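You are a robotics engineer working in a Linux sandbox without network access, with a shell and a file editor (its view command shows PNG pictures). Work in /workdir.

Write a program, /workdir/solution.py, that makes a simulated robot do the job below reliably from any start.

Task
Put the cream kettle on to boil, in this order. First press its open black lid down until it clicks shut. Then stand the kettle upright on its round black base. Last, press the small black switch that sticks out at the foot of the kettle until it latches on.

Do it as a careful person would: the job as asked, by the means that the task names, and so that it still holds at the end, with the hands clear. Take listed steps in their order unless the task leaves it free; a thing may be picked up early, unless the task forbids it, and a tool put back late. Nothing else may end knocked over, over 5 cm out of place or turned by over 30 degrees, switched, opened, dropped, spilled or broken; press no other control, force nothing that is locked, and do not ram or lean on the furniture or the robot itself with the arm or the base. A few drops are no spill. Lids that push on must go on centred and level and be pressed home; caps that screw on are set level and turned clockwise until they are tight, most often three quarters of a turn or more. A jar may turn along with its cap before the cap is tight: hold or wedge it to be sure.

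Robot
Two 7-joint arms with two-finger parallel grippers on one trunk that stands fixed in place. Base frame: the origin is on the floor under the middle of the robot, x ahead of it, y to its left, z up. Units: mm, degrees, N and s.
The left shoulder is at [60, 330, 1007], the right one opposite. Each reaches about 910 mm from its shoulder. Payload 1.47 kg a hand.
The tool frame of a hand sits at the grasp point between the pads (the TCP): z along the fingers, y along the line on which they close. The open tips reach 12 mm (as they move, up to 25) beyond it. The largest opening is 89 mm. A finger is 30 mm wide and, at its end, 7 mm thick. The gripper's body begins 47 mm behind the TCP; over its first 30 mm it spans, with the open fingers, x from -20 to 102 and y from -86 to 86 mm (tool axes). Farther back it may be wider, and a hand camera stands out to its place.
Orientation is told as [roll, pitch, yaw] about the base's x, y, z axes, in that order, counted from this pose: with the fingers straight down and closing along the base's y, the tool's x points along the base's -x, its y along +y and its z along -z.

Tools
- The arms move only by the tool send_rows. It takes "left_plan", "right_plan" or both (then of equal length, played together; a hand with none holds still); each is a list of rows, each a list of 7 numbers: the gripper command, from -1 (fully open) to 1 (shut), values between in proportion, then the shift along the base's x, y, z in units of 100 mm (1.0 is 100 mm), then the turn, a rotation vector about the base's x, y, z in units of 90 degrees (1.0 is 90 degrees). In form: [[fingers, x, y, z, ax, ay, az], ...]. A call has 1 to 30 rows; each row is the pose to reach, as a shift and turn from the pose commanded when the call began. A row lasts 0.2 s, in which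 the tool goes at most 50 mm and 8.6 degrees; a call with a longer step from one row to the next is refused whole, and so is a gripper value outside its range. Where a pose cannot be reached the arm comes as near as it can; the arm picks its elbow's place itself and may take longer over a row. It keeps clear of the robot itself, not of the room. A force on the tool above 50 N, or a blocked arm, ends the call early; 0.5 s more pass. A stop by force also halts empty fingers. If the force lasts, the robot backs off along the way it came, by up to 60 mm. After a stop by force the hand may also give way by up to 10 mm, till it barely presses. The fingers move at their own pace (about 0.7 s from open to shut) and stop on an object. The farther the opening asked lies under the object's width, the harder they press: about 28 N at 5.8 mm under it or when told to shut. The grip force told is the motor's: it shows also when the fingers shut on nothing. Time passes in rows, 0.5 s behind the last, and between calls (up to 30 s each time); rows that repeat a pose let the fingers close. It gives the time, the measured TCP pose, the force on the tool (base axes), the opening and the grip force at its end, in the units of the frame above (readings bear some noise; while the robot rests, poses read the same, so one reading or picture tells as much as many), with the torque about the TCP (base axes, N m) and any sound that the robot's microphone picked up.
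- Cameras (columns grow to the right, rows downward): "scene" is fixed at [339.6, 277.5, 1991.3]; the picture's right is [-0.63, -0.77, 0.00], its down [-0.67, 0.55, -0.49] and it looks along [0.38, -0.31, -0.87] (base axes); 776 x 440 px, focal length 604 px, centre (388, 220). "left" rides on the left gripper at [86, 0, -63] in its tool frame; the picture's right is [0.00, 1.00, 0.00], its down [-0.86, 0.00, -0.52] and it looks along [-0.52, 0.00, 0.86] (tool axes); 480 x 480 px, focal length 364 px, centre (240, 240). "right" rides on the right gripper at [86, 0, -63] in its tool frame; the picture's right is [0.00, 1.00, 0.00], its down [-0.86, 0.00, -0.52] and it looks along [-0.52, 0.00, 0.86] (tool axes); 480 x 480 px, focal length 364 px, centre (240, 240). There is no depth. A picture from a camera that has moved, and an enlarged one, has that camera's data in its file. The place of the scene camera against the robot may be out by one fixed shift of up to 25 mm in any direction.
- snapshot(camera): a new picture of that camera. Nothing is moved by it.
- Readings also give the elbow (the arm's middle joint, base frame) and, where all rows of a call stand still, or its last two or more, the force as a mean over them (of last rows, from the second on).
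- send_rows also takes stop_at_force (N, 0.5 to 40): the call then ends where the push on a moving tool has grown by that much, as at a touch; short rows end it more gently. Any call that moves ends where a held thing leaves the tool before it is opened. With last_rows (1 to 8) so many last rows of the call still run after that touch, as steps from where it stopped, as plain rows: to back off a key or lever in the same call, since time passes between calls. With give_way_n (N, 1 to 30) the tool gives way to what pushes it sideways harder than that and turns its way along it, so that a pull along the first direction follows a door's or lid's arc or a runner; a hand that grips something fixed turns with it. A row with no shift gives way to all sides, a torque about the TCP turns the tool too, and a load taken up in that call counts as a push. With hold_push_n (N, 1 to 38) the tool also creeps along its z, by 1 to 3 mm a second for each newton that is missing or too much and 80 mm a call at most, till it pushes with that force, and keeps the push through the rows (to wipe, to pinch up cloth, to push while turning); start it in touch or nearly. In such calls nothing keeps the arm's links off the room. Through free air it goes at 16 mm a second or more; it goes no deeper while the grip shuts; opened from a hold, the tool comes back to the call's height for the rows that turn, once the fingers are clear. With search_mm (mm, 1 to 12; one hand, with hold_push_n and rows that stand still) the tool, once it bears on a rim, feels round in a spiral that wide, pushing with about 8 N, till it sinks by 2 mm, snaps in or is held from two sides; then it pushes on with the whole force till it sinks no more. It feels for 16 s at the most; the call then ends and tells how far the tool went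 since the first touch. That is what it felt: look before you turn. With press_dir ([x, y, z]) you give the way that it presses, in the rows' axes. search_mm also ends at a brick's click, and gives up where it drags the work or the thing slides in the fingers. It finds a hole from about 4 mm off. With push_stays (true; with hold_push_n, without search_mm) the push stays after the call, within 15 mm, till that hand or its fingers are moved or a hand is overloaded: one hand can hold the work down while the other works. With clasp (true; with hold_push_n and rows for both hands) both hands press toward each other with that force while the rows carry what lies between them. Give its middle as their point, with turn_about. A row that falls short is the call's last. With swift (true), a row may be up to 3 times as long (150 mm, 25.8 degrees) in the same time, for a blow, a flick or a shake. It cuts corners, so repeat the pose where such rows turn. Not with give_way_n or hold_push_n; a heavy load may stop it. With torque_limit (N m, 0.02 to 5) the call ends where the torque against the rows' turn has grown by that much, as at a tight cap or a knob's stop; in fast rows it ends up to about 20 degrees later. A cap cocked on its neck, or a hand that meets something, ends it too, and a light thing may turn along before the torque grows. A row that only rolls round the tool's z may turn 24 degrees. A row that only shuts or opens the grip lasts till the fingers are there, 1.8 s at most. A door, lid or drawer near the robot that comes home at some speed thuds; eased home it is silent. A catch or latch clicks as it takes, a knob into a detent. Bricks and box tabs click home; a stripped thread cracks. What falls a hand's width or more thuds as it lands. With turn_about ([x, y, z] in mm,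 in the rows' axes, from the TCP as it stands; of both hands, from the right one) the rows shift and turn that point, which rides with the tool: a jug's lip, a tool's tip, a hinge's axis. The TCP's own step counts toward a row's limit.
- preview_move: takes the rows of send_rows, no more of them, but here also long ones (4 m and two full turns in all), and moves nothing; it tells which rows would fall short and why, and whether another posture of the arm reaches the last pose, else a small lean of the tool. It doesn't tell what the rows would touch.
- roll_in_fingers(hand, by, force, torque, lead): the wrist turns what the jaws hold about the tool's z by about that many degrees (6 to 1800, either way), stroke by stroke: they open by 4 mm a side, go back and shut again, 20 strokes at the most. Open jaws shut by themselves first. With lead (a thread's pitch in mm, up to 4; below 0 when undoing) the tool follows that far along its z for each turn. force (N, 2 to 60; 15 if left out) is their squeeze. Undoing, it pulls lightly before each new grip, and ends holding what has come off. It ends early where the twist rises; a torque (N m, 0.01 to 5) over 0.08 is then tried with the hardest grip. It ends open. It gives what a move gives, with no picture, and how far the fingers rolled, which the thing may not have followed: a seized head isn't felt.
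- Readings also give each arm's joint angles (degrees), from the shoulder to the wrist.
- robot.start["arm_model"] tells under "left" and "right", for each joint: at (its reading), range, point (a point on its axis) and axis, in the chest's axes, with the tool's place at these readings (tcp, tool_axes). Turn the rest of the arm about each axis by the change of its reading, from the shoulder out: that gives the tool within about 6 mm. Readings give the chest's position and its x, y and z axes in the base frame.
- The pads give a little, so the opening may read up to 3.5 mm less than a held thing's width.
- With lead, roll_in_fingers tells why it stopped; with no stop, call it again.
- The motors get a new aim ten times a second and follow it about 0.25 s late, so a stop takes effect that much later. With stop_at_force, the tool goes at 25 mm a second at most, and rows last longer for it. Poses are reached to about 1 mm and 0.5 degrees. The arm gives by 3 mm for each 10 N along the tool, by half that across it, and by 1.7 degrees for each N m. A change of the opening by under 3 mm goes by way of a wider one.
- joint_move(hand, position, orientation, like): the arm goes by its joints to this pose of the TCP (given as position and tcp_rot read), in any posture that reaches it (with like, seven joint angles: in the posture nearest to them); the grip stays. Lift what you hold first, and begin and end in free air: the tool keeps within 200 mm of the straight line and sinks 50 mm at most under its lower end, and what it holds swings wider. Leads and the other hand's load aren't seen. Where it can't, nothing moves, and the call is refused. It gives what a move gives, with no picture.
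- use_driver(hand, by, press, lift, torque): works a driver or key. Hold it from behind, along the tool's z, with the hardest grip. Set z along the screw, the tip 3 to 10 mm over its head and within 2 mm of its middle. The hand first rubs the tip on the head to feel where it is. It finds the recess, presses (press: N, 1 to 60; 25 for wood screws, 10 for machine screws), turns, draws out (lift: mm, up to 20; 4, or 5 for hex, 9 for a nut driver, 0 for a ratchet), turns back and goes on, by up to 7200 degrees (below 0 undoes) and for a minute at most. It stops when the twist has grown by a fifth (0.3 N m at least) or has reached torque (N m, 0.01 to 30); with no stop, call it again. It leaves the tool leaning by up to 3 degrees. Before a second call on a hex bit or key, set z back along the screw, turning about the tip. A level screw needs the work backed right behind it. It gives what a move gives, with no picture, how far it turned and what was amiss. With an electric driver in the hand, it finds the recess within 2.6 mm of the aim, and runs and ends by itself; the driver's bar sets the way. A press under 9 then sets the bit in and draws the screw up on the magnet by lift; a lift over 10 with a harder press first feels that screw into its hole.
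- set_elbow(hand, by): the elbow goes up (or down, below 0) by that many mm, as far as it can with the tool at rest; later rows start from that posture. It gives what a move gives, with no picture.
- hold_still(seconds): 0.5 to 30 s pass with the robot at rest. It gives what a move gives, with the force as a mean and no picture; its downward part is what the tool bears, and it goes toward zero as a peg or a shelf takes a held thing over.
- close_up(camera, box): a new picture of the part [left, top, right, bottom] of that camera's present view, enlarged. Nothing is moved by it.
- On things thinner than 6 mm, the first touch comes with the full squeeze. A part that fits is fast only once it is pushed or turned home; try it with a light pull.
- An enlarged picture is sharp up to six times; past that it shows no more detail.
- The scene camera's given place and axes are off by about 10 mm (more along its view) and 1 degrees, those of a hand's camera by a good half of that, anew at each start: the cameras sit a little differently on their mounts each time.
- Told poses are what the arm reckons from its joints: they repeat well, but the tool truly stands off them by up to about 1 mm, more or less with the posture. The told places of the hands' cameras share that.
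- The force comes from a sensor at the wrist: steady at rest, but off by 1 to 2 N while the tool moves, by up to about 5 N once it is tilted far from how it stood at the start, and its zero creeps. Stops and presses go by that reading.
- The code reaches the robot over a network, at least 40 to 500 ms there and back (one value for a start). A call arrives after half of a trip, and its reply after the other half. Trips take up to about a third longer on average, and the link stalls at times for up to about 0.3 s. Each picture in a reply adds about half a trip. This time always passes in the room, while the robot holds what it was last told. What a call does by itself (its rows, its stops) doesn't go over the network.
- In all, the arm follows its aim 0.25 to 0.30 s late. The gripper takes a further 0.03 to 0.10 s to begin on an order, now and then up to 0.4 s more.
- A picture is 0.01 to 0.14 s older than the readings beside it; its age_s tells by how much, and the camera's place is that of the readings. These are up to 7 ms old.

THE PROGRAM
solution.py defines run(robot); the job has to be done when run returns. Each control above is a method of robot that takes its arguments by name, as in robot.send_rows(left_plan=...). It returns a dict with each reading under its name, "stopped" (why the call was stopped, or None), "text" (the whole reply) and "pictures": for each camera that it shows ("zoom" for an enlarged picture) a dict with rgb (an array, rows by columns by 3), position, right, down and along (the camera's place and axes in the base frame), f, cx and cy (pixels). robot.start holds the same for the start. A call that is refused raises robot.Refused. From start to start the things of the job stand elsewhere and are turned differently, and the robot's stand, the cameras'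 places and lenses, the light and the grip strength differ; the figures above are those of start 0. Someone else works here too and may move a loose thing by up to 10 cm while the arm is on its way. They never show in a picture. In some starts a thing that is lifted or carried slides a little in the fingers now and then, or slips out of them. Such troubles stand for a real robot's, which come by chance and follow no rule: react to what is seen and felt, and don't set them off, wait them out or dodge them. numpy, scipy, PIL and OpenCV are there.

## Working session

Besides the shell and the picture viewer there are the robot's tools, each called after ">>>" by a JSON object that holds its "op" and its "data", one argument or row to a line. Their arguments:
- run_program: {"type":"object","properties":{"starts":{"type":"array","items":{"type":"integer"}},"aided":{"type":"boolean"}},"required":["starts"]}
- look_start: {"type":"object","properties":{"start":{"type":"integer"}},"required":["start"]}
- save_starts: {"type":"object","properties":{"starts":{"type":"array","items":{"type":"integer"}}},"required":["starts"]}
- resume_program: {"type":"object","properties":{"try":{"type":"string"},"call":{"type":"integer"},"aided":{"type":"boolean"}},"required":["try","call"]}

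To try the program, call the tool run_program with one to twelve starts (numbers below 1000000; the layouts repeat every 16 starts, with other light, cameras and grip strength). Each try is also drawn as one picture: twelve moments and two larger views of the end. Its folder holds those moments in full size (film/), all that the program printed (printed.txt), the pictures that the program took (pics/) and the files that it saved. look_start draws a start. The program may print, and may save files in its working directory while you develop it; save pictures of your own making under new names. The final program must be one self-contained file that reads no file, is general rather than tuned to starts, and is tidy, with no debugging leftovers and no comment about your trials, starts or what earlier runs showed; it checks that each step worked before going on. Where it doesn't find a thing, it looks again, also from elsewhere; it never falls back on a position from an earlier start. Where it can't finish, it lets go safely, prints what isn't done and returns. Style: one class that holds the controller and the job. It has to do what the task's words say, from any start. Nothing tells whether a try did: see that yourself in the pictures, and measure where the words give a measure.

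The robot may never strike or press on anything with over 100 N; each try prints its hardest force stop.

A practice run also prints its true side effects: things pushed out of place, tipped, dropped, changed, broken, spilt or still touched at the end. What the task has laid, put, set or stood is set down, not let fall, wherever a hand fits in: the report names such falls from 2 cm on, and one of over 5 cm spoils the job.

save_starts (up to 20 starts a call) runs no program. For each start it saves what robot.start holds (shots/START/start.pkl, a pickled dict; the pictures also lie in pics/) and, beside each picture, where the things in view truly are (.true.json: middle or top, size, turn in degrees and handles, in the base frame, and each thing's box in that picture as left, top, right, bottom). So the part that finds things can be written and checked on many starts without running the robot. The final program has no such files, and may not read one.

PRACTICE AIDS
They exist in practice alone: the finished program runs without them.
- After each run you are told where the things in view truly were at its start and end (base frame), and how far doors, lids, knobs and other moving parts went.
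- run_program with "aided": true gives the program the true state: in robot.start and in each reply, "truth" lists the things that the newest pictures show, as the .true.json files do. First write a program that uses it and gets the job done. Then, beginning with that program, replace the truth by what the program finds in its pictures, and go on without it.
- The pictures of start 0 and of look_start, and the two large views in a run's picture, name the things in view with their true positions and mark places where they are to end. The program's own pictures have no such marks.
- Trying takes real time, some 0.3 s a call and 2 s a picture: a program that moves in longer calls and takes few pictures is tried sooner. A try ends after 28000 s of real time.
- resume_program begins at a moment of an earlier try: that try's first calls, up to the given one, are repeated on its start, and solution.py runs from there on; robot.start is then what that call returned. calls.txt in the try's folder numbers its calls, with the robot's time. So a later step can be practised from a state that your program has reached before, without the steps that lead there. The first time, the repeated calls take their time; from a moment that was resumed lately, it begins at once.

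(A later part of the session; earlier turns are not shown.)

```bash
cd /workdir/dev && sed -n 420,900p sol.py
```

```text
                ("light", ring(112, 5, 16), -2)]
MUG_PATTERN = [("red", np.vstack([ring(40, height, 12) for height in (15, 45, 72)]), 0.2),
               ("red", np.array([(52, 0, 76), (62, 0, 72), (70, 0, 62), (71, 0, 48)]), -0.7)]


def search(views, belief, pattern, spots, yaws=(0,), known=()):
    """Rows of score, x, y, z and yaw for the places that fit the pattern best."""
    scores = np.zeros((len(yaws), len(spots)))
    for view in views:
        camera, maps = camera_frame(view, belief), colour_maps(view, belief, known)
        toward = unit((camera[:3, 3] - spots) * (1, 1, 0))
        for (row, yaw), (colour, points, facing) in product(enumerate(yaws), pattern):
            points = place(frame(turn=yaw * Z), points)
            shown = toward @ unit(points * (1, 1, 0)).T > facing
            u, v = project(view, camera, spots[:, None] + points).T
            height, width = maps[colour].shape
            evidence = maps[colour][np.clip(v, 0, height - 1).astype(int),
                                    np.clip(u, 0, width - 1).astype(int)].T
            scores[row] += (evidence * shown).sum(1) / (shown.sum(1) + 1) / len(pattern)
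    best = []
    for _ in range(4):
        row, spot = np.unravel_index(scores.argmax(), scores.shape)
        best.append([scores[row, spot], *spots[spot], yaws[row]])
        alike = np.abs(wrapped(np.array(yaws) - yaws[row])) < 25
        scores[np.ix_(alike, norm(spots - spots[spot], axis=1) < 35)] = -np.inf
    return np.array(best)


def line_on_dish(view, belief):
    """By what share the darkest thin line across the base's dish is darker than its sides."""
    chords = grid(range(-64, 65, 2), range(-40, 41, 4), DISH_RIM)
    points = place(upright((*belief[BASE], COUNTER), np.arange(0, 180, 4)), chords)
    u, v = np.moveaxis(project(view, camera_frame(view, belief), points) - 0.5, -1, 0)
    grey = map_coordinates(view.rgb.mean(2), [v, u], order=1).reshape(45, 65, 21) + 5
    return np.median(1 - grey[:, 3:-3] / np.minimum(grey[:, :-6], grey[:, 6:]), axis=2).max()


def grid(xs, ys, height):
    return np.array([(x, y, height) for x in xs for y in ys], float)


COUNTER_SPOTS = grid(np.arange(480, 1080, 12), np.arange(-480, 420, 12), COUNTER)


# The grip: the fingers straddle the handle's bar slantwise, one inside the loop and one outside
# and lower, so that the kettle's weight wedges the bar between them instead of turning it.
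SLANT = 42.0
ENTRY_WIDTH = 80.0
LOOSE_WIDTH = 68.0
HOLD_WIDTH = 55.0
GRIP_RISE = 12.0
CARRY_HEIGHT = 36.0
CORD_HEIGHT = 66.0
LEAST_LOAD = 7.0
CLEAR_OF_BASE = 190.0
KETTLE_BALLS = np.array([(0, 0, 20, 82, 0), (0, 0, 95, 80, 0), (0, 0, 170, 80, 0),
                         (112, 0, 60, 28, 0), (112, 0, 115, 28, 0), (105, 0, 170, 30, 0),
                         (55, -95, 22, 22, 0)])

# Balls of the forearm: how far back from the wrist, how far along the wrist's axis, and radius.
FOREARM = [(0, 28, 47), (0, -43, 44), (50, -55, 40), (100, -45, 38), (60, 0, 45), (110, 0, 50),
           (170, 0, 47), (230, 0, 47), (290, 0, 50)]
FULL_STRETCH = 641.0
CARRY_REACH = 930.0
PULL_LIMIT = 44.0
SHOULDER_TORQUE = 50.0
HOME = np.array([0.0, 0, 0, 95, 0, 35, 0])
PARKED = np.array([-35.0, -15, 0, 95, 0, 60, 0])
LOOKOUTS = [{"left": ((430, 330, 1420), (760, 80, 950)),
             "right": ((430, -260, 1420), (800, -80, 930))},
            {"left": ((520, 380, 1480), (700, 200, 950)),
             "right": ((560, -300, 1450), (900, -220, 920))},
            {"left": ((560, 200, 1450), (900, -60, 950)),
             "right": ((420, -180, 1480), (680, 60, 950))}]


def straddle(skew, pitch):
    """The tool, in the kettle's frame, with its open fingers round the handle's bar."""
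    return aim((124.3, 0, 117 - 0.35 * pitch), 180 + skew, pitch, SLANT) @ frame(12 * Z)


def backed(tool, distance):
    return tool @ frame(-distance * Z)


def upright(position, yaw):
    return frame(position, np.multiply.outer(yaw, Z))


def resting(spot, base):
    """Position and lean of a kettle that stands at this spot, on the counter or on its base."""
    distance, inward = norm(base - spot), unit(base - spot)
    if distance < 90:
        return (*spot, COUNTER + DISH_RIM - 2, 0, 0)
    lean = np.arctan2(DISH_RIM, distance - 13) if distance < 167 else 0
    return (*spot, COUNTER + 77 * np.sin(lean), *np.degrees(lean) * inward[::-1] * (1, -1))


def looking(eye, target):
    """The tool frame that puts the hand's camera at the eye, facing the target."""
    way = np.subtract(target, eye)
    pitch = np.degrees(np.arctan2(-way[2], norm(way[:2]))) - 31
    return aim(eye, bearing(way), pitch) @ frame((-86, 0, 63))


def touching(tool, frames, side):
    """The shut hand, brought toward this frame from one side until its fingers meet a solid."""
    tool = moved(tool, 70 * side)
    for _ in range(8):
        tool = moved(tool, -clearance(frames, placed_balls(tool, finger_balls(0))) * side)
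    return tool


def on_fingertip(tool):
    """The frame that puts the lower edge of the shut fingertips where this frame's origin is."""
    return tool @ frame((14, 0, 1 - tip_length(0)))


def switch_presses():
    """Paths of the shut hand, in the kettle's frame, that press the switch; and how slanted."""
    others = dict(kettle_frames(np.eye(4)), base=frame(-DISH_FLOOR * Z))
    paddle = place(others.pop("switch"), [PADDLE_TOP])[0]
    for offset, pitch in product(range(-72, 73, 8), range(20, 56, 7)):
        touch = on_fingertip(aim(paddle, SWITCH_SIDE + 180 + offset, pitch))
        above = moved(touch, 18 * Z)
        path = np.array([moved(backed(above, 65), 40 * Z), above, moved(touch, -17 * Z)])
        gap = clearance(others, hand_balls(between(path, 15, 10), 0)).min()
        if gap > 8:
            yield path, 0.5 * abs(offset) + abs(pitch - 41) + 2 * max(16 - gap, 0)


class KettleJob:
    """The controller and the job. A step that does not go as planned raises RuntimeError."""

    def __init__(self, robot):
        self.robot = robot
        self.readings = dict(robot.start)
        self.width = {hand: min(self.readings[hand + "_width"], OPEN) for hand in HANDS}
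        self.arms = {hand: self.arm_model(hand) for hand in HANDS}
        self.presses, self.slants = map(np.array, zip(*switch_presses()))
        self.random = np.random.default_rng(0)
        self.clicked = False

        self.belief = np.zeros(28)
        self.belief[LID] = LID_OPEN
        hand_error, scene_error = [5] * 3 + [0.6] * 3, [18] * 3 + [1] * 3
        self.covariance = np.diag(np.square(2 * hand_error + scene_error + [10] * 10))
        self.cameras = list(HANDS)
        self.found = self.sure = False
        self.mug = None
        self.wary_of_cord = False

        self.pulls = []
        self.grip = None
        self.free_spot = None
        self.free_force = {hand: np.zeros(3) for hand in HANDS}
        self.way_out = None
        self.lid_pressed = False

    # The job.

    def run(self):
        troubles = Counter()
        for _ in range(24):
            try:
                if not self.sure and not self.survey():
                    raise RuntimeError("the kettle or its base is not to be found")
                step = self.next_step()
                if step is None:
                    print("Done: the lid is shut, the kettle is on its base and switched on.")
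                    if (lean := norm(self.belief[KETTLE][3:5])) > LEVEL:
                        print(f"Mind: it leans by {lean:.0f} degrees; the cord seems to be under it.")
                    return
                step()
            except (RuntimeError, self.robot.Refused) as trouble:
                print("Setback:", trouble)
                self.recover()
                troubles[str(trouble)] += 1
                if max(troubles.values()) > 3:
                    break
        print("Not done:", ", ".join(self.open_points()) or "the last check")

    def open_points(self):
        states = {"finding the kettle and its base": self.sure,
                  "shutting the lid": self.lid_shut(),
                  "standing the kettle on its base": self.sure and self.seated(),
                  "switching it on": self.sure and self.switched_on()}
        return [name for name, done in states.items() if not done]

    def next_step(self):
        if not self.lid_shut():
            return self.shut_lid
        if not self.seated():
            return self.pull_base if self.base_too_far() else self.bring_to_base
        return None if self.switched_on() else self.switch_on

    def lid_shut(self):
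        return self.lid_pressed and self.belief[LID] < 4

    def seated(self):
        """Whether the kettle stands inside the rim, as level as a cord across the dish allows."""
        _, _, z, *lean, _ = self.belief[KETTLE]
        return self.off_base() < 7.5 and abs(z - COUNTER - DISH_FLOOR) < 8 and norm(lean) < 5

    def switched_on(self):
        return self.belief[SWITCH] > 0.65 * SWITCH_ON

    def recover(self):
        """Set down what is held, take the hand out, and look again."""
        for step in (self.carry_back, self.put_down, self.withdraw, self.look):
            try:
                step()
            except (RuntimeError, self.robot.Refused) as trouble:
                print("Setback while recovering:", trouble)

    def shut_lid(self):
        plan = self.choose("the lid", 0, self.lid_options())
        self.get_ready(plan, 0)
        hand, path = plan.hand, self.lid_path(*plan.choice)
        self.way_out, self.clicked = (hand, 90 * Z, 0), False
        if self.follow(hand, path[:-1], stop_at_force=10):
            raise RuntimeError("the hand met something on its way over the lid")
        pressed = self.follow(hand, path[-1:], stride=4, stop_at_force=9)
        self.withdraw()
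        self.belief[LID] = 0
        self.look()
        self.lid_pressed = self.clicked or pressed
        if not self.lid_shut():
            raise RuntimeError("the lid is not shut")

    def lid_options(self):
        kettle, yaw = self.kettle(), self.belief[KETTLE][5]
        falling = [kettle_frames(kettle, a) for a in range(82, 0, -10) if a < self.belief[LID] + 6]
        for hand, offset, pitch, radius in product(HANDS, (0, -20, 20, -40, 40), (22, 34, 46),
                                                   (76, 96, 106)):
            heading = bearing(kettle[:3, 3] - self.shoulder(hand)) + offset
            path = self.lid_path(heading, pitch, radius)
            palm = placed_balls(path, palm_balls(0))
            gap = min(clearance(frames, palm[:4]).min() for frames in falling)
            gap = min(gap, clearance(kettle_frames(kettle), palm).min())
            entry = clearance(falling[0], hand_balls(between(path[:2], 10, 10), 0)).min()
            if min(gap, entry) > 7:
                cost = (25 * np.cos(np.radians(heading - yaw)) + 0.2 * abs(offset) - min(gap, 25)
                        + 0.5 * (radius - 76) + max(self.stretch(hand, path).max() - 590, 0))
                yield cost, hand, path, (heading, pitch, radius)

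    def lid_path(self, heading, pitch, radius):
        """Shut fingers follow the lid down, this far from its hinge, and then press on its knob."""
        angles = [a for a in (82, 73, 62, 48, 32, 16) if a < self.belief[LID] + 6] or [16]
        lids = [kettle_frames(self.kettle(), angle)["lid"] for angle in angles]
        arc = [touching(backed(aim(place(lid, [(-radius, 0, 20)])[0], heading, pitch), 15),
                        {"lid": lid}, lid[:3, 2]) for lid in lids]
        start = moved(arc[0], 18 * lids[0][:3, 2])
        knob = place(kettle_frames(self.kettle())["lid"], [KNOB_TOP])[0]
        press = on_fingertip(aim(knob, heading, pitch))
        return np.array([moved(start, 55 * Z), start, *arc,
                         moved(press, 12 * Z), moved(press, -9 * Z)])

    def base_too_far(self):
        return (norm((self.base() - self.shoulder("right"))[:2]) > CARRY_REACH
                and self.off_base() > CLEAR_OF_BASE
                and len(self.pulls) < 4 and norm(sum(self.pulls)) < PULL_LIMIT - 6)

    def pull_base(self):
        """Draw the base a little nearer with a fingertip pressed into its dish."""
        self.pulls.append(np.zeros(3))
        self.wary_of_cord = True  # a pull may draw the cord taut and lift it
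        plan = self.choose("the base", 0, self.pull_options())
        self.get_ready(plan, 0)
        hand, path, before = plan.hand, self.pull_path(*plan.choice), self.base()
        self.way_out = (hand, 60 * Z, 30)
        self.creep(hand, [moved(path[1], 20 * Z)])
        if self.follow(hand, [moved(path[1], -8 * Z)], stride=2.5, stop_at_force=6):
            pressed = moved(self.tool(hand), -2.5 * Z)
            pulled = moved(pressed, difference(path[1], path[2])[0])
            self.follow(hand, [pressed, pulled, pulled, moved(pulled, 15 * Z)], stride=3)
        self.withdraw()
        self.look()
        self.pulls[-1] = self.base() - before

    def pull_options(self):
        line = bearing(self.base() - self.shoulder("right"))
        for side, offset, pitch in product((5, -8, -20), range(-28, 13, 5), (24, 28, 32)):
            choice = (line + 180 + side, line + offset, pitch)
            path = self.pull_path(*choice)
            if (clearance(kettle_frames(self.kettle()), hand_balls(path, 0)).min() > 20
                    and self.stretch("right", path).max() < FULL_STRETCH - 4):
                effort = self.best_track("right", path, 0)[0]
                yield effort + 0.3 * abs(offset - side), "right", path, choice

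    def pull_path(self, side, heading, pitch):
        """At first toward the shoulder; after that the way in which the cord let the base go."""
        inward, pulled = (self.shoulder("right") - self.base()) * (1, 1, 0), sum(self.pulls)
        way, most = (unit(pulled), 35) if norm(pulled) > 6 else (unit(inward), 22)
        needed = (norm(inward) - CARRY_REACH + 14) / max(way @ unit(inward), 0.3)
        shift = min(needed, most, PULL_LIMIT - norm(pulled)) * way
        spot = place(upright(self.base(), side), [(76, 0, DISH_FLOOR)])[0]
        touch = on_fingertip(aim(spot, heading, pitch))
        return np.array([moved(touch, 50 * Z), touch, moved(touch, shift),
                         moved(backed(touch, 30), shift + 60 * Z)])

    def bring_to_base(self):
        plan = self.best_plan(ENTRY_WIDTH, self.carry_options(easy=True), loaded=True)
        push = None if plan else self.best_plan(0, self.shove_options())
        if push:
            self.shove(push)
            return
        plan = plan or self.choose("the handle", ENTRY_WIDTH, self.carry_options(), loaded=True)
        grasp, heading = plan.choice
        self.pick_up(plan, grasp)
        self.carry(heading)
        self.put_down()
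        self.withdraw()
        self.look()
        if not self.seated():
            raise RuntimeError("the kettle does not sit in its base")

    def carry_options(self, easy=False):
        """Grips for the right hand, with headings at the base that leave the switch in reach."""
        kettle, line = self.kettle(), bearing(self.base() - self.shoulder("right"))
        lifted = upright((*kettle[:2, 3], COUNTER + CARRY_HEIGHT), self.belief[KETTLE][5])
        for skew, pitch, offset in product((-82, -75, -68), (18, 23, 28), range(-42, 15, 7)):
            grasp, heading = straddle(skew, pitch), line + offset
            way = between(self.way_to_base(lifted, heading - 180 - skew), 50, 12)
            path = np.array([backed(kettle @ grasp, 110), kettle @ grasp, *(way @ grasp),
                             backed(way[-1] @ grasp, 90)])
            stretch = self.stretch("right", path)
            if easy and (skew > -75 or pitch < 23 or stretch[:3].max() > 625):
                continue
            if stretch.max() < FULL_STRETCH and self.kettle_gap(way, WORK_PARTS) > 10:
                cost = (3 * abs(skew + 77) + 2 * abs(pitch - 24) + 0.4 * abs(offset + 14)
                        + max(stretch[:2].max() - 610, 0) + max(stretch[2:].max() - 610, 0)
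                        + self.switch_hindrance(way[-1]))
                yield cost, "right", path, (grasp, heading)

    def way_to_base(self, start, yaw):
        """Kettle frames: low to a stop before the base, over its rim and cord, into its dish."""
        base, position = self.base(), start[:3, 3]
        outward = (position - base) * (1, 1, 0)
        side, height = unit(outward), CARRY_HEIGHT
        if self.wary_of_cord:  # it rises toward the wall, so the front is where it is lowest
            front_free = self.kettle_gap(upright(base - 210 * X, yaw), WORK_PARTS) > 15
            side, height = -X if front_free else side, CORD_HEIGHT
        shift = base + min(norm(outward), 210) * side + CARRY_HEIGHT * Z - position
        if norm(outward) < CLEAR_OF_BASE or norm(shift[:2]) < 60:
            shift = np.zeros(3)
        over = upright(base + height * Z, yaw)
        stop = moved(start, shift, difference(start, over)[1] * norm(shift) / (norm(shift) + 210))
        return [start, stop, moved(stop, max(over[2, 3] - stop[2, 3], 0) * Z), over,
                upright(base + DISH_FLOOR * Z, yaw)]

    def pick_up(self, plan, grasp):
        hand = plan.hand
        self.get_ready(plan, OPEN, loaded=True)
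        self.way_out = (hand, 0, 70)
        self.creep(hand, [backed(self.kettle() @ grasp, 55)])
        self.confirm()
        self.set_width(hand, ENTRY_WIDTH)
        self.creep(hand, [backed(self.kettle() @ grasp, 50), self.kettle() @ grasp])
        self.confirm(5)
        self.follow(hand, [self.kettle() @ grasp])
        self.free_force[hand] += self.force(hand)
        self.set_width(hand, LOOSE_WIDTH)
        self.follow(hand, [moved(self.tool(hand), GRIP_RISE * Z)], stride=5)
        self.grip = inv(self.tool(hand)) @ self.kettle()
        self.set_width(hand, HOLD_WIDTH)
        rise = COUNTER + CARRY_HEIGHT - place(self.kettle(), ring(77, 0, 24))[:, 2].min()
        self.follow(hand, [moved(self.tool(hand), rise * Z)], stride=4)
        self.grip = inv(moved(self.tool(hand), 5 * Z)) @ moved(self.kettle(), rise * Z)
        self.check_load()

    def carry(self, heading):
        """Take the kettle low over the counter until it hangs just over the middle of the dish."""
        for leg in range(10):
            x, y, z, *lean, yaw = self.belief[KETTLE]
            distance, base = self.off_base(), self.base()
            if norm(lean) < 2:
                if distance < 2 and z < COUNTER + DISH_RIM + 11:
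                    return
                self.grip = inv(self.tool("right")) @ upright((x, y, z), yaw)
            if distance < 20 and leg > 0:
                over, seat = upright(base + np.outer((DISH_RIM + 6, DISH_FLOOR - 4), Z), yaw)
                self.trim_elbow("right", [over, seat] @ inv(self.grip), loaded=True)
                self.glide(over)
            else:
                self.advance(upright((x, y, max(z, COUNTER + CARRY_HEIGHT)), yaw), heading)
            self.check_load()
            if distance > 20 and norm(self.base() - base) > 15 and self.off_base() < 150:
                self.wary_of_cord = True
        if self.off_base() > 4:
            raise RuntimeError("the kettle does not stay over its base")

    def advance(self, start, heading):
        """One leg of the carry, toward the heading that suits the way the kettle now hangs."""
        tool, postures, ways = self.tool("right"), self.swivels("right"), []
        yaw = bearing(start[:3, 0]) + heading - bearing(tool[:3, 2])
        for turn in range(-18, 19, 6):
            way = self.way_to_base(start, yaw + turn)
            kettles = between(way, 50, 12)
            path = kettles @ inv(self.grip)
            if self.kettle_gap(kettles, WORK_PARTS) > 0 and self.in_reach("right", path, OPEN):
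                cost = self.rate("right", postures, [tool, *path], True)[1].min()
                cost += 1.5 * abs(turn) + max(self.stretch("right", path).max() - 610, 0)
                ways.append((cost + self.switch_hindrance(way[-1]), way, path))
        if self.off_base() > CLEAR_OF_BASE:
            self.free_spot = upright((*start[:2, 3], COUNTER + CARRY_HEIGHT), bearing(start[:3, 0]))
        if not ways:
            raise RuntimeError("the kettle has no clear way to its base")
        _, (_, stop, raised, over, _), path = min(ways, key=lambda entry: entry[0])
        self.trim_elbow("right", path, loaded=True)
        shift, turn = difference(start, stop)
        if norm(shift) > 1:
            share = min(300 / norm(shift), 1)
            legs = [start, moved(start, share * shift, share * turn)]
        else:
            legs = [raised, over]
        for leg in legs:
            self.glide(leg)

    def carry_back(self):
        """Take a kettle that hangs over the rim of its base back to where it can stand."""
        if self.grip is None or self.free_spot is None or self.load() < LEAST_LOAD:
            return
        kettle = self.tool("right") @ self.grip
        if 4 < norm(kettle[:2, 3] - self.belief[BASE]) < CLEAR_OF_BASE:
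            rise = max(kettle[2, 3], COUNTER + self.wary_of_cord * CORD_HEIGHT) - kettle[2, 3]
            self.glide(moved(kettle, rise * Z))
            rise = max(kettle[2, 3] + rise - self.free_spot[2, 3], 0)
            self.glide(moved(self.free_spot, rise * Z))

    def glide(self, kettle):
        """Move the held kettle to this frame, starting and stopping gently."""
        start = self.tool("right") @ self.grip
        shift, turn = difference(start, kettle)
        count = int(np.clip(max(norm(shift) / 11, norm(turn) / 2.2), 3, 30))
        share = (1 - np.cos(np.linspace(0, np.pi, count + 1)[1:, None])) / 2
        if self.send("right", moved(start, share * shift, share * turn) @ inv(self.grip)):
            raise RuntimeError("the carry was stopped")

    def load(self):
        return -self.force("right")[2]

    def check_load(self):
        if self.load() < LEAST_LOAD:
            raise RuntimeError("the hand does not bear the kettle")
        self.look()
        if norm(self.belief[KETTLE][3:5]) > 19:
            raise RuntimeError("the kettle hangs askew")

    def put_down(self):
        """Lower a held kettle until it stands, and open the fingers evenly round its handle."""
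        if self.grip is None:
            return
        if self.load() > LEAST_LOAD:
            self.follow("right", [moved(self.tool("right"), -90 * Z)], stride=2.5,
                        stop_at_force=self.load() - 4)
        self.belief[KETTLE] = self.as_numbers(self.tool("right") @ self.grip)
        for _ in range(10):
            if self.load() > 3:
                self.follow("right", [moved(self.tool("right"), -4 * Z)])
        self.grip, self.way_out = None, ("right", 0, 90)
        self.set_width("right", LOOSE_WIDTH)
        try:
            self.look()
        finally:
            tool = self.tool("right")
            shift = place(self.kettle(), [(124.3, 0, 110)])[0] - tool[:3, 3]
            shift -= (shift @ tool[:3, 2]) * tool[:3, 2]
            self.follow("right", [moved(tool, shift)], stride=5, stop_at_force=4)
            self.set_width("right", ENTRY_WIDTH)

    def shove(self, plan):
        """Slide or turn the kettle on the counter so that its handle comes within reach."""
        self.get_ready(plan, 0)
        hand, path = plan.hand, self.shove_path(*plan.choice)
        self.way_out = (hand, 0, 90)
        self.creep(hand, path[:2])
        self.confirm()
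        path = self.shove_path(*plan.choice)
        stopped = self.follow(hand, path[1:-2], stride=8, swing=3, stop_at_force=16)
        self.belief[KETTLE] = self.as_numbers(self.tool(hand) @ inv(plan.choice[0]))
```

```bash
cd /workdir/dev && sed -n 900,1250p sol.py
```

```text
        self.belief[KETTLE] = self.as_numbers(self.tool(hand) @ inv(plan.choice[0]))
        self.follow(hand, [moved(self.tool(hand), difference(path[-3], path[-2])[0])], stride=8)
        self.withdraw()
        self.look()
        if stopped:
            raise RuntimeError("the kettle does not slide")

    def shove_options(self):
        """Pushes with the shut fingers, which turn the kettle by its handle or slide its body."""
        kettle, yaw = self.kettle(), self.belief[KETTLE][5]
        for side in (-1, 1):
            turns = [frame(turn=-side * angle * Z) for angle in (25, 40, 55, 70)]
            yield from self.pushes(self.handle_contacts(side), side * Y, turns)
        for way in range(-210, 0, 15):
            outward = -upright((0, 0, 0), way - yaw)[:3, 0]
            tools = [moved(aim(80 * Z, way - yaw + 90 * side, 25, -90 * side), 88 * outward)
                     for side in (-1, 1)]
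            yield from self.pushes(tools, outward, [frame(-n * outward) for n in (60, 110, 160)])

    def handle_contacts(self, side):
        """Tool frames, in the kettle's frame, with the fingers against one side of the handle."""
        spots = [((124.3, 0, 110), pitch) for pitch in (25, 40)]
        spots += [((112, 0, 170), pitch) for pitch in (40, 55, 68)]
        for (spot, pitch), heading, roll in product(spots, range(0, 360, 15), range(-90, 91, 45)):
            tool = backed(aim(spot, heading, pitch, roll), 6)
            head_on, now = -side * tool[1, 2], self.kettle() @ tool
            if (-0.4 < head_on and (roll or head_on < 0.5)
                    and min(self.stretch(hand, now) for hand in HANDS) < FULL_STRETCH):
                yield touching(tool, {"handle": np.eye(4)}, side * Y)

    def pushes(self, tools, outward, motions):
        """The options that these contacts and motions of the kettle, all in its frame, make."""
        kettle, gains = self.kettle(), []
        margin = min(self.kettle_gap(kettle, KETTLE_PARTS) - 1, 10)
        for motion in motions:
            trailing = -0.1 * motion[1, 3]  # the handle's weight makes it lag behind in a slide
            end = kettle @ motion @ frame(turn=trailing * Z)
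            gain = self.awkwardness(kettle) - self.awkwardness(end)
            on_counter = end[0, 3] > min(kettle[0, 3] - 5, 625) and end[1, 3] < kettle[1, 3] + 20
            gap = self.kettle_gap(between([kettle, end], 30, 10), KETTLE_PARTS)
            if gain > 8 and on_counter and gap > margin:
                gains.append((gain, motion))
        for tool in tools if gains else ():
            entry = between(self.shove_path(tool, outward, np.eye(4))[:2], 15, 10)
            if (clearance(kettle_frames(kettle), hand_balls(entry, 0)).min() > 9 and
                    clearance(kettle_frames(np.eye(4)), placed_balls(tool, palm_balls(0))) > 6):
                for (gain, motion), hand in product(gains, HANDS):
                    path = self.shove_path(tool, outward, motion)
                    stretch = self.stretch(hand, path).max()
                    cost = (0.15 * norm(path[2, :3, 3] - path[-3, :3, 3]) + max(stretch - 580, 0)
                            + 0.2 * tool[2, 3] + 15 * abs(tool[:3, 2] @ outward) - gain)
                    if stretch < FULL_STRETCH:
                        yield cost, hand, path, (tool, outward, motion)

    def shove_path(self, tool, outward, motion):
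        kettles = self.kettle() @ between([np.eye(4), motion], 40, 10)
        before, after = kettles[[0, -1]] @ moved(tool, 16 * outward)
        return np.array([backed(before, 90), before, *(kettles @ tool), after, backed(after, 90)])

    def awkwardness(self, kettle):
        """How badly a kettle in this frame stands for the right hand's grip."""
        tool = kettle @ straddle(-77, 20)
        sideways = wrapped(bearing(tool[:3, 2]) - bearing(tool[:3, 3] - self.shoulder("right")))
        stretch = self.stretch("right", np.array([tool, backed(tool, 110)])).max()
        return max(stretch - 570, 0) + 1.5 * max(abs(sideways) - 20, 0)

    def switch_on(self):
        plan = self.best_plan(0, self.switch_options())
        if plan is None:
            print("The switch faces an obstacle, so the kettle is turned on its base.")
            self.bring_to_base()
            return
        self.get_ready(plan, 0)
        hand, press = plan.hand, plan.choice
        self.way_out = (hand, 60 * Z, 100)
        self.creep(hand, self.kettle() @ press[:2])
        self.confirm()
        self.follow(hand, self.kettle() @ press[1:], stride=2.5, stop_at_force=12)
        self.follow(hand, [moved(self.tool(hand), 25 * Z)], stride=10)
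        self.withdraw()
        self.look()
        if not self.switched_on():
            raise RuntimeError("the switch has not latched")

    def switch_options(self):
        kettle = self.kettle()
        for hand in HANDS:
            for press, slant, room in zip(self.presses, self.slants, self.switch_room(hand, kettle)):
                if room > 8:
                    stretch = self.stretch(hand, kettle @ press).max()
                    cost = slant + max(stretch - 590, 0) + 3 * max(22 - room, 0)
                    yield cost, hand, kettle @ press, press

    def switch_room(self, hand, kettle):
        """For each press, how far the hand stays from other things; 0 where it cannot reach."""
        paths = kettle @ self.presses
        gaps = self.thing_gap(hand_balls(paths, 0), WORK_PARTS).min(1)
        return np.where(self.stretch(hand, paths).max(1) < FULL_STRETCH - 5, gaps, 0)

    def switch_hindrance(self, kettle):
        """The cost of a place on the base that leaves the hand little room at the switch."""
        return 6 * max(22 - np.sort(self.switch_room("right", kettle))[-3], 0)

    def get_ready(self, plan, width, loaded=False):
        """Post the other hand as a lookout, go to the path's start and check nothing has moved."""
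        self.watch(OTHER[plan.hand], plan)
        self.set_width(plan.hand, min(width, self.width[plan.hand]))
        self.travel(plan.hand, plan.track[0], plan.path[0])
        self.set_width(plan.hand, width)
        self.trim_elbow(plan.hand, plan.path, loaded)
        self.free_force[plan.hand] += self.force(plan.hand)
        self.confirm()

    def confirm(self, tolerance=12):
        marks = [(0, 0, 100), (124, 0, 100)]
        before, base, lid = place(self.kettle(), marks), self.base(), self.belief[LID]
        self.look()
        if norm(place(self.kettle(), marks) - before, axis=1).max() > tolerance:
            raise RuntimeError("the kettle is no longer where it was")
        if abs(self.belief[LID] - lid) > 20:
            raise RuntimeError("the lid is not as it seemed")
        if norm(self.base() - base) > 15:
            raise RuntimeError("the base is no longer where it was")

    def withdraw(self):
        """Take the hand out of where it worked, giving way to whatever it catches on."""
        if self.way_out is None:
            return
        hand, shift, back = self.way_out
        goal = moved(backed(self.tool(hand), back), shift)
        for _ in range(6):
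            try:
                stopped = self.follow(hand, [goal], stride=5, stop_at_force=3.5)
            finally:
                self.way_out = (hand, difference(self.tool(hand), goal)[0], 0)
            if not stopped:
                self.way_out = None
                return
            push, way = self.force(hand), self.tool(hand)[:3, 2]
            if norm(push) > 2:
                aside = 5 * unit(push - (push @ way) * way)
                self.follow(hand, [moved(self.tool(hand), aside)])
                goal = moved(goal, aside)
        raise RuntimeError(f"the {hand} hand is caught")

    # Seeing.

    def kettle(self):
        return thing_frames(self.belief)["body"]

    def base(self):
        return np.array([*self.belief[BASE], COUNTER])

    def off_base(self):
        return norm(self.belief[KETTLE][:2] - self.belief[BASE])

    @staticmethod
    def as_numbers(kettle):
        axis = kettle[:3, 2]
        lean = unit(np.cross(Z, axis)) * np.degrees(np.arccos(min(axis[2], 1)))
        return [*kettle[:3, 3], *lean[:2], bearing((frame(turn=-lean) @ kettle)[:3, 0])]

    def view(self, camera):
        picture = self.robot.snapshot(camera=camera)["pictures"][camera]
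        at = np.eye(4)
        at[:3] = np.column_stack([picture[key] for key in ("right", "down", "along", "position")])
        wide_open = camera in HANDS and self.readings[camera + "_width"] > OPEN - 0.7
        return View(camera, picture["rgb"], at, picture["f"], (picture["cx"], picture["cy"]),
                    np.vstack([self.robot_balls(hand) for hand in HANDS]),
                    {"fingers": self.tool(camera)} if wide_open else {})

    def survey(self):
        """Look for kettle, base and mug from high up, from several places; tells if it worked."""
        for lookout in LOOKOUTS:
            for hand, (eye, target) in lookout.items():
                goal = looking(eye, target)
                cost, track = self.best_track(hand, [goal], OPEN)
                if np.isfinite(cost):
                    self.travel(hand, track[0], goal)
                    self.set_width(hand, OPEN)
            views = [self.view(camera) for camera in self.cameras]
            fit = self.find_base(views, self.find_kettle(views, self.belief).belief)
            fit = self.find_lid(views, fit)
            if min(kettle_agreement(fit), agreement(fit, ["lid"]), agreement(fit, ["base"])) > 0.5:
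                self.belief, self.covariance = fit.belief, fit.covariance
                self.found = self.sure = True
                if "scene" not in self.cameras:
                    self.add_scene_camera(views)
                self.find_mug(views)
                if self.off_base() > CLEAR_OF_BASE:
                    lines = [line_on_dish(view, self.belief) for view in views]
                    self.wary_of_cord |= sorted(lines)[-2] > 0.04
                if self.mug is not None:
                    break
        return self.sure

    def add_scene_camera(self, views):
        scene, offsets = self.view("scene"), np.arange(-72, 73, 6)
        kettle, yaw = self.belief[KETTLE][:3], self.belief[KETTLE][5]
        fits = []
        for _, *spot, _ in search([scene], self.belief, kettle_pattern(self.belief[LID]),
                                  kettle + grid(offsets, offsets, 0), [yaw])[:2]:
            belief = self.belief.copy()
            belief[MOUNT["scene"]][:3] = (kettle - spot) @ scene.frame[:3, :3]
            fits.append(self.refine([*views, scene], belief, (25, 14, 7, 3)))
        fit = max(fits, key=lambda each: agreement(each, WIRES, ["scene"]))
        if agreement(fit, WIRES, ["scene"]) > 0.6:
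            self.belief, self.covariance = fit.belief, fit.covariance
            self.cameras.append("scene")
            views.append(scene)

    def look(self):
        """Update the belief from new pictures, searching for whatever is not where it was."""
        views = [self.view(camera) for camera in self.cameras]
        belief = self.belief.copy()
        if self.grip is not None:
            belief[KETTLE] = self.as_numbers(self.tool("right") @ self.grip)
        fit = self.refine(views, belief, (16, 7, 3))
        if kettle_agreement(fit) < 0.7:
            fit = max(fit, self.refine(views, belief, (35, 20, 12, 6, 3)), key=kettle_agreement)
        if kettle_agreement(fit) < 0.6:
            fit = max(fit, self.find_kettle(views, belief), key=kettle_agreement)
        fit = self.find_lid(views, fit)
        base_in_sight = sum(n for (_, part), (_, n) in fit.tally.items() if part == "base") > 40
        if base_in_sight and agreement(fit, ["base"]) < 0.45:
            fit = max(fit, self.find_base(views, fit.belief), key=lambda f: agreement(f, ["base"]))
        if kettle_agreement(fit) < 0.5:
            self.sure = False
            raise RuntimeError("the kettle is lost from sight")
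        self.belief[KETTLE] = fit.belief[KETTLE]
        if self.grip is not None:
            self.grip = inv(self.tool("right")) @ self.kettle()
        self.sure = not base_in_sight or agreement(fit, ["base"]) > 0.35
        if not self.sure:
            raise RuntimeError("the base is lost from sight")
        self.belief, self.covariance, self.found = fit.belief, fit.covariance, True
        self.find_mug(views)

    def refine(self, views, belief, reaches, base_spread=3):
        """Fit the outlines, trusting the past for the cameras but hardly for the things."""
        belief, covariance = belief.copy(), self.covariance.copy()
        spread = [15, 15, 10, 5, 5, 12, 3, 7]
        belief[LID], belief[SWITCH] = LID_OPEN * (belief[LID] > 40), SWITCH_ON / 2
        if self.grip is None and norm(belief[KETTLE][:2] - belief[BASE]) > CLEAR_OF_BASE:
            belief[KETTLE][2:5], spread[2:5] = (COUNTER, 0, 0), (0.4, 0.1, 0.1)
            belief[SWITCH] = 0
        loose = slice(KETTLE.start, BASE.start)
        covariance[loose] = covariance[:, loose] = 0
        drift = 3 * ([0.3] * 3 + [0.04] * 3) + spread + [base_spread] * 2
        return fit_outlines(views, belief, covariance + np.diag(np.square(drift)), reaches)

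    def find_kettle(self, views, belief):
        guesses = [(*row, lid) for lid in (0, LID_OPEN) for row in
                   search(views, belief, kettle_pattern(lid), COUNTER_SPOTS, range(-180, 180, 12))]
        guesses = [(*belief[KETTLE][[0, 1, 5]], belief[LID])] * self.found + [
            (x, y, yaw, lid) for _, x, y, _, yaw, lid in sorted(guesses, reverse=True)[:5]]
        fits = []
        for x, y, yaw, lid in guesses:
            guess = belief.copy()
            guess[KETTLE], guess[LID] = (*resting((x, y), belief[BASE]), yaw), lid
            fits.append(self.refine(views, guess, (25, 14, 7, 3)))
            if kettle_agreement(fits[-1]) > 0.75:
                break
        return max(fits, key=kettle_agreement)

    def find_lid(self, views, fit):
        """Tell open from shut, bearing in mind that the dark mouth looks much like a shut lid."""
        if agreement(fit, ["lid"]) > 0.6 and (fit.belief[LID] > 40 or self.lid_pressed):
            return fit
        guess = fit.belief.copy()
        guess[LID] = LID_OPEN - guess[LID]
        other = self.refine(views, guess, (10, 5, 3))
        if agreement(other, ["lid"]) < 0.45:
            return fit
        return max(fit, other, key=lambda f: agreement(f, ["lid"]) + 0.12 * (f.belief[LID] > 40))

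    def find_base(self, views, belief):
        """Try where the counter shows black, and then places where the kettle would cover it."""
        kettle = placed_balls(thing_frames(belief)["body"], KETTLE_BALLS)
        guesses = search(views, belief, BASE_PATTERN, COUNTER_SPOTS, known=[kettle])[:3, 1:3]
        covered = belief[KETTLE][:2] + [(0, 0), *ring(35, 0, 6)[1:, :2]]
        fits = []
        for spot in [*guesses, *covered]:
            guess = belief.copy()
            guess[BASE] = spot
            fits.append(self.refine(views, guess, (25, 12, 6, 3), base_spread=20))
            if agreement(fits[-1], ["base"]) > 0.7:
                break
        return max(fits, key=lambda fit: agreement(fit, ["base"]))

    def find_mug(self, views):
        """Note where the mug stands if that fits clearly better than where it stood."""
        kettle = placed_balls(self.kettle(), KETTLE_BALLS)
        seek = partial(search, views, self.belief, known=[kettle])
        score, *spot, _ = seek(MUG_PATTERN[:1], COUNTER_SPOTS)[0]
        before = 0 if self.mug is None else seek(MUG_PATTERN[:1], self.mug[None, :3, 3])[0, 0]
        if score > max(before, 0) + 0.45:
            around = spot + grid(range(-12, 13, 3), range(-12, 13, 3), 0)
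            _, *spot, yaw = seek(MUG_PATTERN, around, range(0, 360, 10))[0]
            self.mug = upright(spot, yaw)

    def watch(self, hand, plan):
        """Put the idle hand where it sees the planned work from above, clear of the other arm."""
        working = self.arm_balls(plan.hand, plan.track[::4], OPEN).reshape(-1, 5)
        working = np.vstack([working, self.robot_balls(plan.hand)])
        target = self.kettle()[:3, 3] + 110 * Z
        post = (430, 1.7 * self.shoulder(hand)[1], 0)
        for distance, offset, rise in product((520, 600, 700), (0, -20, 20), (45, 55)):
            way = aim(target, bearing(target - post) + offset, rise)
            goal = looking(backed(way, distance)[:3, 3], target)
            cost, track = self.best_track(hand, [goal], OPEN)
            if (np.isfinite(cost) and goal[2, 3] > COUNTER + 340
                    and ball_gap(self.arm_balls(hand, track[0], OPEN), working) > 50):
                if norm(goal[:3, 3] - self.tool(hand)[:3, 3]) > 40:
                    self.travel(hand, track[0], goal)
                self.set_width(hand, OPEN)
                return
        raise RuntimeError("there is no room for the idle hand")

    # The arms' model and planning.

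    def arm_model(self, hand):
        model = self.readings["arm_model"][hand]
        chest, tool = np.eye(4), np.eye(4)
        chest[:3] = np.column_stack([*self.readings["chest axes"], self.readings["chest position"]])
        tool[:3] = np.column_stack([*model["tool_axes"], model["tcp"]])
        points, axes = place(chest, model["point"]), unit(np.array(model["axis"]) @ chest[:3, :3].T)
        twists = np.zeros((7, 4, 4))
        twists[:, :3, :3] = np.cross(np.eye(3), axes[:, None])
        twists[:, :3, 3] = np.cross(points, axes)
        low, high = np.transpose(model["range"]) + [[4], [-4]]
        low[3], high[3], low[5], high[5] = 24, 160, -70, 135
        return dict(at=np.array(model["at"]), points=points, axes=axes, twists=twists,
                    tool=chest @ tool, low=low, high=high)

    def shoulder(self, hand):
        return self.arms[hand]["points"][1]

    def chain(self, hand, joints):
        """The joints' points and axes, and the tool's frame, at these joint angles."""
        arm = self.arms[hand]
        angles = np.radians(joints - arm["at"])[..., None, None]
        twists = arm["twists"]
        turns = np.eye(4) + np.sin(angles) * twists + (1 - np.cos(angles)) * (twists @ twists)
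        at, points, axes = np.eye(4), [], []
        for joint in range(7):
            at = at @ turns[..., joint, :, :]
            points.append(at[..., :3, :3] @ arm["points"][joint] + at[..., :3, 3])
            axes.append(at[..., :3, :3] @ arm["axes"][joint])
        return np.stack(points, -2), np.stack(axes, -2), at @ arm["tool"]
```

```bash
cd /workdir/dev && sed -n 1250,1560p sol.py
```

```text
    def slopes(self, hand, joints):
        """How the tool shifts and turns with each joint; a turn counts as its arc at 300 mm."""
        points, axes, tool = self.chain(hand, joints)
        return np.concatenate([np.cross(axes, tool[..., None, :3, 3] - points), 300 * axes], -1)

    def solve(self, hand, joints, goal, rounds):
        """Joint angles that reach the goal by the least motion, and by how much they miss it."""
        arm = self.arms[hand]
        for _ in range(rounds):
            shift, turn = difference(self.chain(hand, joints)[2], goal)
            miss = np.concatenate([shift, 300 * np.radians(turn)], -1)
            slopes = self.slopes(hand, joints)
            square = np.swapaxes(slopes, -1, -2) @ slopes + 30 * np.eye(6)
            step = np.degrees(slopes @ np.linalg.solve(square, miss[..., None]))[..., 0]
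            step /= np.maximum(np.abs(step).max(-1, keepdims=True) / 20, 1)
            joints = np.clip(joints + step, arm["low"], arm["high"])
        return joints, norm(miss, axis=-1)

    def trace(self, hand, joints, steps):
        """The joint angles at each step that rows through them lead to, and the greatest miss."""
        track, misses = [], []
        for step in steps:
            joints, miss = self.solve(hand, joints, step, 4)
            track.append(joints)
            misses.append(miss)
        return np.array(track), np.max(misses, axis=0)

    def elbow_height(self, hand, joints):
        return self.chain(hand, joints)[0][..., 3, 2]

    def shoulder_torque(self, hand, joints):
        """What the shoulder has to bear, in N m, from the arm's weight and the held kettle's."""
        points, axes, tool = self.chain(hand, joints)
        kettle = tool @ inv(straddle(-70, 20))
        masses = [(points[..., 3, :], 3.6), (points[..., 5, :], 1.9),
                  (backed(tool, 167)[..., :3, 3], 2.45), (kettle[..., :3, 3], 1.41)]
        moment = sum(mass * (spot - points[..., 1, :]) for spot, mass in masses)
        return 9.81e-3 * np.abs((np.cross(moment, Z) * axes[..., 1, :]).sum(-1))

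    def stretch(self, hand, tools):
        """The least distance from shoulder to wrist with which the tool can be in these frames."""
        way = tools[..., :3, 3] - 247 * tools[..., :3, 2] - self.shoulder(hand)
        along = (way * tools[..., :3, 2]).sum(-1)
        return np.hypot(along, np.sqrt((way ** 2).sum(-1) - along ** 2) - 76)

    def link_balls(self, hand, joints):
        points, axes, _ = self.chain(hand, joints)
        shoulder, elbow, wrist = points[..., 1, :], points[..., 3, :], points[..., 5, :]
        balls = [(shoulder + share * (elbow - shoulder), 62) for share in (0, 0.35, 0.7, 1)]
        balls += [(wrist - back * axes[..., 4, :] + side * axes[..., 5, :], radius)
                  for back, side, radius in FOREARM]
        return np.stack([np.insert(spot, (3, 3), (radius, 0), -1) for spot, radius in balls], -2)

    def arm_balls(self, hand, joints, width):
        hand_part = hand_balls(self.chain(hand, joints)[2], width)
        return np.concatenate([self.link_balls(hand, joints), hand_part], -2)

    def robot_balls(self, hand):
        width = np.clip(self.readings[hand + "_width"], 0, OPEN)
        return np.vstack([self.link_balls(hand, self.joints(hand)),
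                          hand_balls(self.tool(hand), width)])

    def travel_gap(self, hand, postures):
        """How far the arm keeps from the room and from the other arm in these postures."""
        balls = self.arm_balls(hand, postures, self.width[hand])
        return np.minimum(self.room_gap(balls), ball_gap(balls, self.robot_balls(OTHER[hand])))

    def room_gap(self, balls, apart_from=()):
        """How far these balls keep from the counter and from what stands, or may stand, on it."""
        counter = to_box(balls[..., :3], (1400, 0, 0), (1000, 2000, COUNTER)) - balls[..., 3]
        if not self.found:
            anything = to_box(balls[..., :3], (1480, 0, 0), (1000, 2000, COUNTER + 320))
            return np.minimum(counter, anything - balls[..., 3]).min(-1)
        return np.minimum(counter.min(-1), self.thing_gap(balls, apart_from))

    def thing_gap(self, balls, apart_from):
        frames = {part: at for part, at in dict(thing_frames(self.belief), mug=self.mug).items()
                  if part not in apart_from and at is not None}
        return clearance(frames, balls) if frames else np.full(balls.shape[:-2], np.inf)

    def kettle_gap(self, kettles, apart_from):
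        return self.thing_gap(placed_balls(kettles, KETTLE_BALLS), apart_from).min()

    def in_reach(self, hand, tools, width):
        return (self.stretch(hand, tools).max() < FULL_STRETCH
                and self.room_gap(hand_balls(tools, width), WORK_PARTS).min() > 8)

    def rate(self, hand, joints, path, loaded):
        """From each posture: the track along the path, and its cost, infinite if it is unsafe."""
        arm = self.arms[hand]
        track, miss = self.trace(hand, joints, between(path, 30, 8))
        links = self.link_balls(hand, track)
        gap = self.room_gap(links, KETTLE_PARTS).min(0)
        if self.grip is None:
            gap = np.minimum(gap, self.room_gap(links[0]))
        spare = np.minimum(track - arm["low"], arm["high"] - track).min((0, 2))
        agility = np.linalg.svd(self.slopes(hand, track), compute_uv=False)[..., -1].min(0)
        reserve = SHOULDER_TORQUE - loaded * self.shoulder_torque(hand, track).max(0)
        cost = (np.maximum(70 - gap, 0) ** 2 / 10 + 4 * np.maximum(25 - spare, 0)
                + 4 * np.maximum(60 - agility, 0) + 40 * np.maximum(4 - reserve, 0))
        cost[(miss > 2) | (gap < 15) | (spare < 2) | (agility < 15) | (reserve < 0)] = np.inf
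        return track, cost

    def best_track(self, hand, path, width, loaded=False):
        """The cost and the joint angles of the best way for the arm to follow the path."""
        steps = between(path, 45, 12)
        if not self.in_reach(hand, steps, width):
            return np.inf, None
        now, sense = self.joints(hand), np.sign(self.arms[hand]["axes"][0, 2])
        toward = sense * bearing(steps[0, :3, 3] - self.shoulder(hand))
        seeds = self.random.uniform((toward - 70, -20, -70, 50, -130, 0, -130),
                                    (toward + 70, 80, 70, 140, 130, 80, 130), (48, 7))
        joints = self.solve(hand, np.vstack([now, seeds]), steps[0], 30)[0]
        track, cost = self.rate(hand, joints, path, loaded)
        cost += (0.3 * norm(track[0] - now, axis=1) + 0.2 * norm(track - HOME, axis=2).mean(0)
                 + 0.2 * (1300 - self.elbow_height(hand, track[0])))
        return cost.min(), track[:, cost.argmin()]

    def choose(self, what, width, options, loaded=False):
        plan = self.best_plan(width, options, loaded)
        if plan is None:
            raise RuntimeError(f"no hand can get at {what}")
        return plan

    def best_plan(self, width, options, loaded=False):
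        """Of the options that look best and that an arm can follow, the one best followed."""
        plans = []
        for cost, hand, path, choice in sorted(options, key=lambda option: option[0])[:40]:
            effort, track = self.best_track(hand, path, width, loaded)
            if np.isfinite(effort):
                plans.append((cost + 0.2 * effort, Plan(hand, path, track, choice)))
            if len(plans) == 6:
                break
        return min(plans, key=lambda entry: entry[0])[1] if plans else None

    def swivels(self, hand):
        """The present posture, and those that raising or lowering the elbow leads to."""
        found = [self.joints(hand)]
        tool = self.chain(hand, found[0])[2]
        for sign in (-1, 1):
            joints = found[0]
            for _ in range(14):
                idle = np.linalg.svd(self.slopes(hand, joints).T)[2][-1]
                trials = self.solve(hand, joints + np.outer((-8, 8), idle), tool, 3)[0]
                rises = sign * (self.elbow_height(hand, trials) - self.elbow_height(hand, joints))
                joints = trials[rises.argmax()]
                gap = self.room_gap(self.link_balls(hand, joints), KETTLE_PARTS)
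                if rises.max() < 3 or gap < 15:
                    break
                found.append(joints)
        return np.array(found)

    def vias(self, hand, joints):
        """Postures near this one with more room: with the tool raised, and the best of a sample."""
        arm, tool = self.arms[hand], self.chain(hand, joints)[2]
        raised = [self.solve(hand, joints, moved(tool, shift), 15)[0]
                  for shift in ((-60, 0, 190), (-160, 0, 120), (-120, 0, 320))]
        sample = np.clip(self.random.normal(joints, 22, (80, 7)), arm["low"], arm["high"])
        gaps = self.travel_gap(hand, np.linspace(joints, sample, 5)[1:])
        room = (gaps / np.arange(1, 5)[:, None]).min(0)
        return [*raised, *sample[np.argsort(-room)[:3]]]

    def route(self, hand, posture):
        """Postures on a clear way to this one, by a detour if need be; none if it is blocked."""
        now = self.joints(hand)
        ups, downs = self.vias(hand, now), self.vias(hand, posture)
        pairs = list(product(ups, downs))
        for detour in [(), *zip(downs[:3]), *zip(ups[:3]), *pairs,
                       *((up, HOME, down) for up, down in pairs)]:
            corners = [now, *detour, posture]
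            stops = np.vstack([now] + [np.linspace(a, b, int(np.abs(b - a).max() / 40) + 2)[1:]
                                       for a, b in zip(corners, corners[1:])])
            passed = np.linspace(stops[:-1], stops[1:], 9, axis=1).reshape(-1, 7)
            gaps = self.travel_gap(hand, passed)
            margins = np.minimum(35, np.minimum(gaps[0] - 3 + np.arange(len(gaps)),
                                                gaps[-1] - 3 + np.arange(len(gaps))[::-1]))
            if (gaps > margins).all():
                return list(stops[1:])
        return []

    # Moving.

    def call(self, control, **arguments):
        """Use one of the robot's controls; tells whether it was stopped or an arm met something."""
        self.readings.update(getattr(self.robot, control)(**arguments))
        lines = self.readings["text"].splitlines()
        self.clicked |= any("heard" in line and "click" in line for line in lines)
        return bool(self.readings["stopped"]) or "leant on something" in self.readings["text"]

    def joints(self, hand):
        return np.array(self.readings[hand + "_joint angles"], float)

    def force(self, hand):
        """The force on the tool, counted from what was last read in free air."""
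        return self.readings[hand + "_ft_force"] - self.free_force[hand]

    def tool(self, hand):
        turn = Rotation.from_euler("xyz", self.readings[hand + "_tcp_rot"], degrees=True)
        at = frame(self.readings[hand + "_position"], turn.as_rotvec(degrees=True))
        return at @ frame(turn=180 * Y)

    def send(self, hand, tools, **guard):
        """One row for each frame; tells whether the call was stopped."""
        shift, turn = difference(self.tool(hand), np.asarray(tools))
        fingers = np.full(len(tools), 1 - 2 * self.width[hand] / OPEN)
        rows = np.column_stack([fingers, shift / 100, turn / 90]).tolist()
        stopped = self.call("send_rows", **{hand + "_plan": rows}, **guard)
        miss = norm(difference(self.tool(hand), tools[-1])[0])
        if "out of reach" in self.readings["text"] and miss > 3 and not stopped:
            raise RuntimeError(f"the {hand} hand fell short")
        return stopped

    def follow(self, hand, tools, stride=20, swing=6, **guard):
        """Go through the frames along straight lines; tells whether the hand was stopped."""
        steps = between([self.tool(hand), *tools], stride, swing)[1:]
        return any(self.send(hand, steps[i:i + 30], **guard) for i in range(0, len(steps), 30))

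    def creep(self, hand, tools):
        if self.follow(hand, tools, stride=5, stop_at_force=4):
            raise RuntimeError(f"the {hand} hand touched something on its way in")

    def set_width(self, hand, width):
        if abs(width - self.width[hand]) > 1:
            self.width[hand] = width
            self.send(hand, [self.tool(hand)] * 3)

    def travel(self, hand, posture, goal, has_right_of_way=True):
        """Go through free air to the goal, planning anew when the arm strays from the route."""
        self.withdraw()
        if clearance(kettle_frames(self.kettle()), self.robot_balls(hand)) < 2 and self.sure:
            self.way_out = (hand, 0, 60)
            raise RuntimeError(f"the {hand} hand is not clear of the kettle")
        for _ in range(6):
            stops = self.route(hand, posture)
            if not stops and has_right_of_way:
                self.travel(OTHER[hand], PARKED, self.chain(OTHER[hand], PARKED)[2], False)
                stops = self.route(hand, posture)
            if not stops:
                raise RuntimeError(f"the {hand} arm has no clear way")
            for joints in stops[:-1]:
                self.leg(hand, joints, self.chain(hand, joints)[2])
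                if np.abs(self.joints(hand) - joints).max() > 25:
                    break
            else:
                self.leg(hand, posture, goal)
                return
        raise RuntimeError(f"the {hand} arm does not take the posture")

    def leg(self, hand, joints, tool):
        """Move to a posture nearby: by rows where they lead there, else by the joints."""
        tools = [*self.chain(hand, np.linspace(self.joints(hand), joints, 6)[1:-1])[2], tool]
        track, miss = self.trace(hand, self.joints(hand), tools)
        if miss < 3 and np.abs(track[-1] - joints).max() < 15:
            stopped = self.follow(hand, tools, stride=35, swing=8)
        else:
            turn = Rotation.from_matrix((tool @ frame(turn=180 * Y))[:3, :3])
            stopped = self.call("joint_move", hand=hand, position=tool[:3, 3].tolist(),
                                orientation=turn.as_euler("xyz", degrees=True).tolist(),
                                like=joints.tolist())
        if stopped:
            raise RuntimeError(f"the {hand} arm was stopped on its way")

    def trim_elbow(self, hand, path, loaded=False):
        """Raise or lower the elbow to where the arm can best follow the path."""
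        for _ in range(3):
            postures = self.swivels(hand)
            rises = self.elbow_height(hand, postures) - self.elbow_height(hand, postures[0])
            cost = self.rate(hand, postures, [self.tool(hand), *path], loaded)[1]
            best = np.argmin(cost + 0.15 * np.abs(rises) + 12 * (rises != 0))
            if best == 0:
                break
            if self.call("set_elbow", hand=hand, by=float(rises[best])):
                raise RuntimeError(f"the {hand} elbow met something")
        if np.isinf(cost[best]):
            raise RuntimeError(f"the {hand} arm cannot follow its path safely")


def run(robot):
    KettleJob(robot).run()
```

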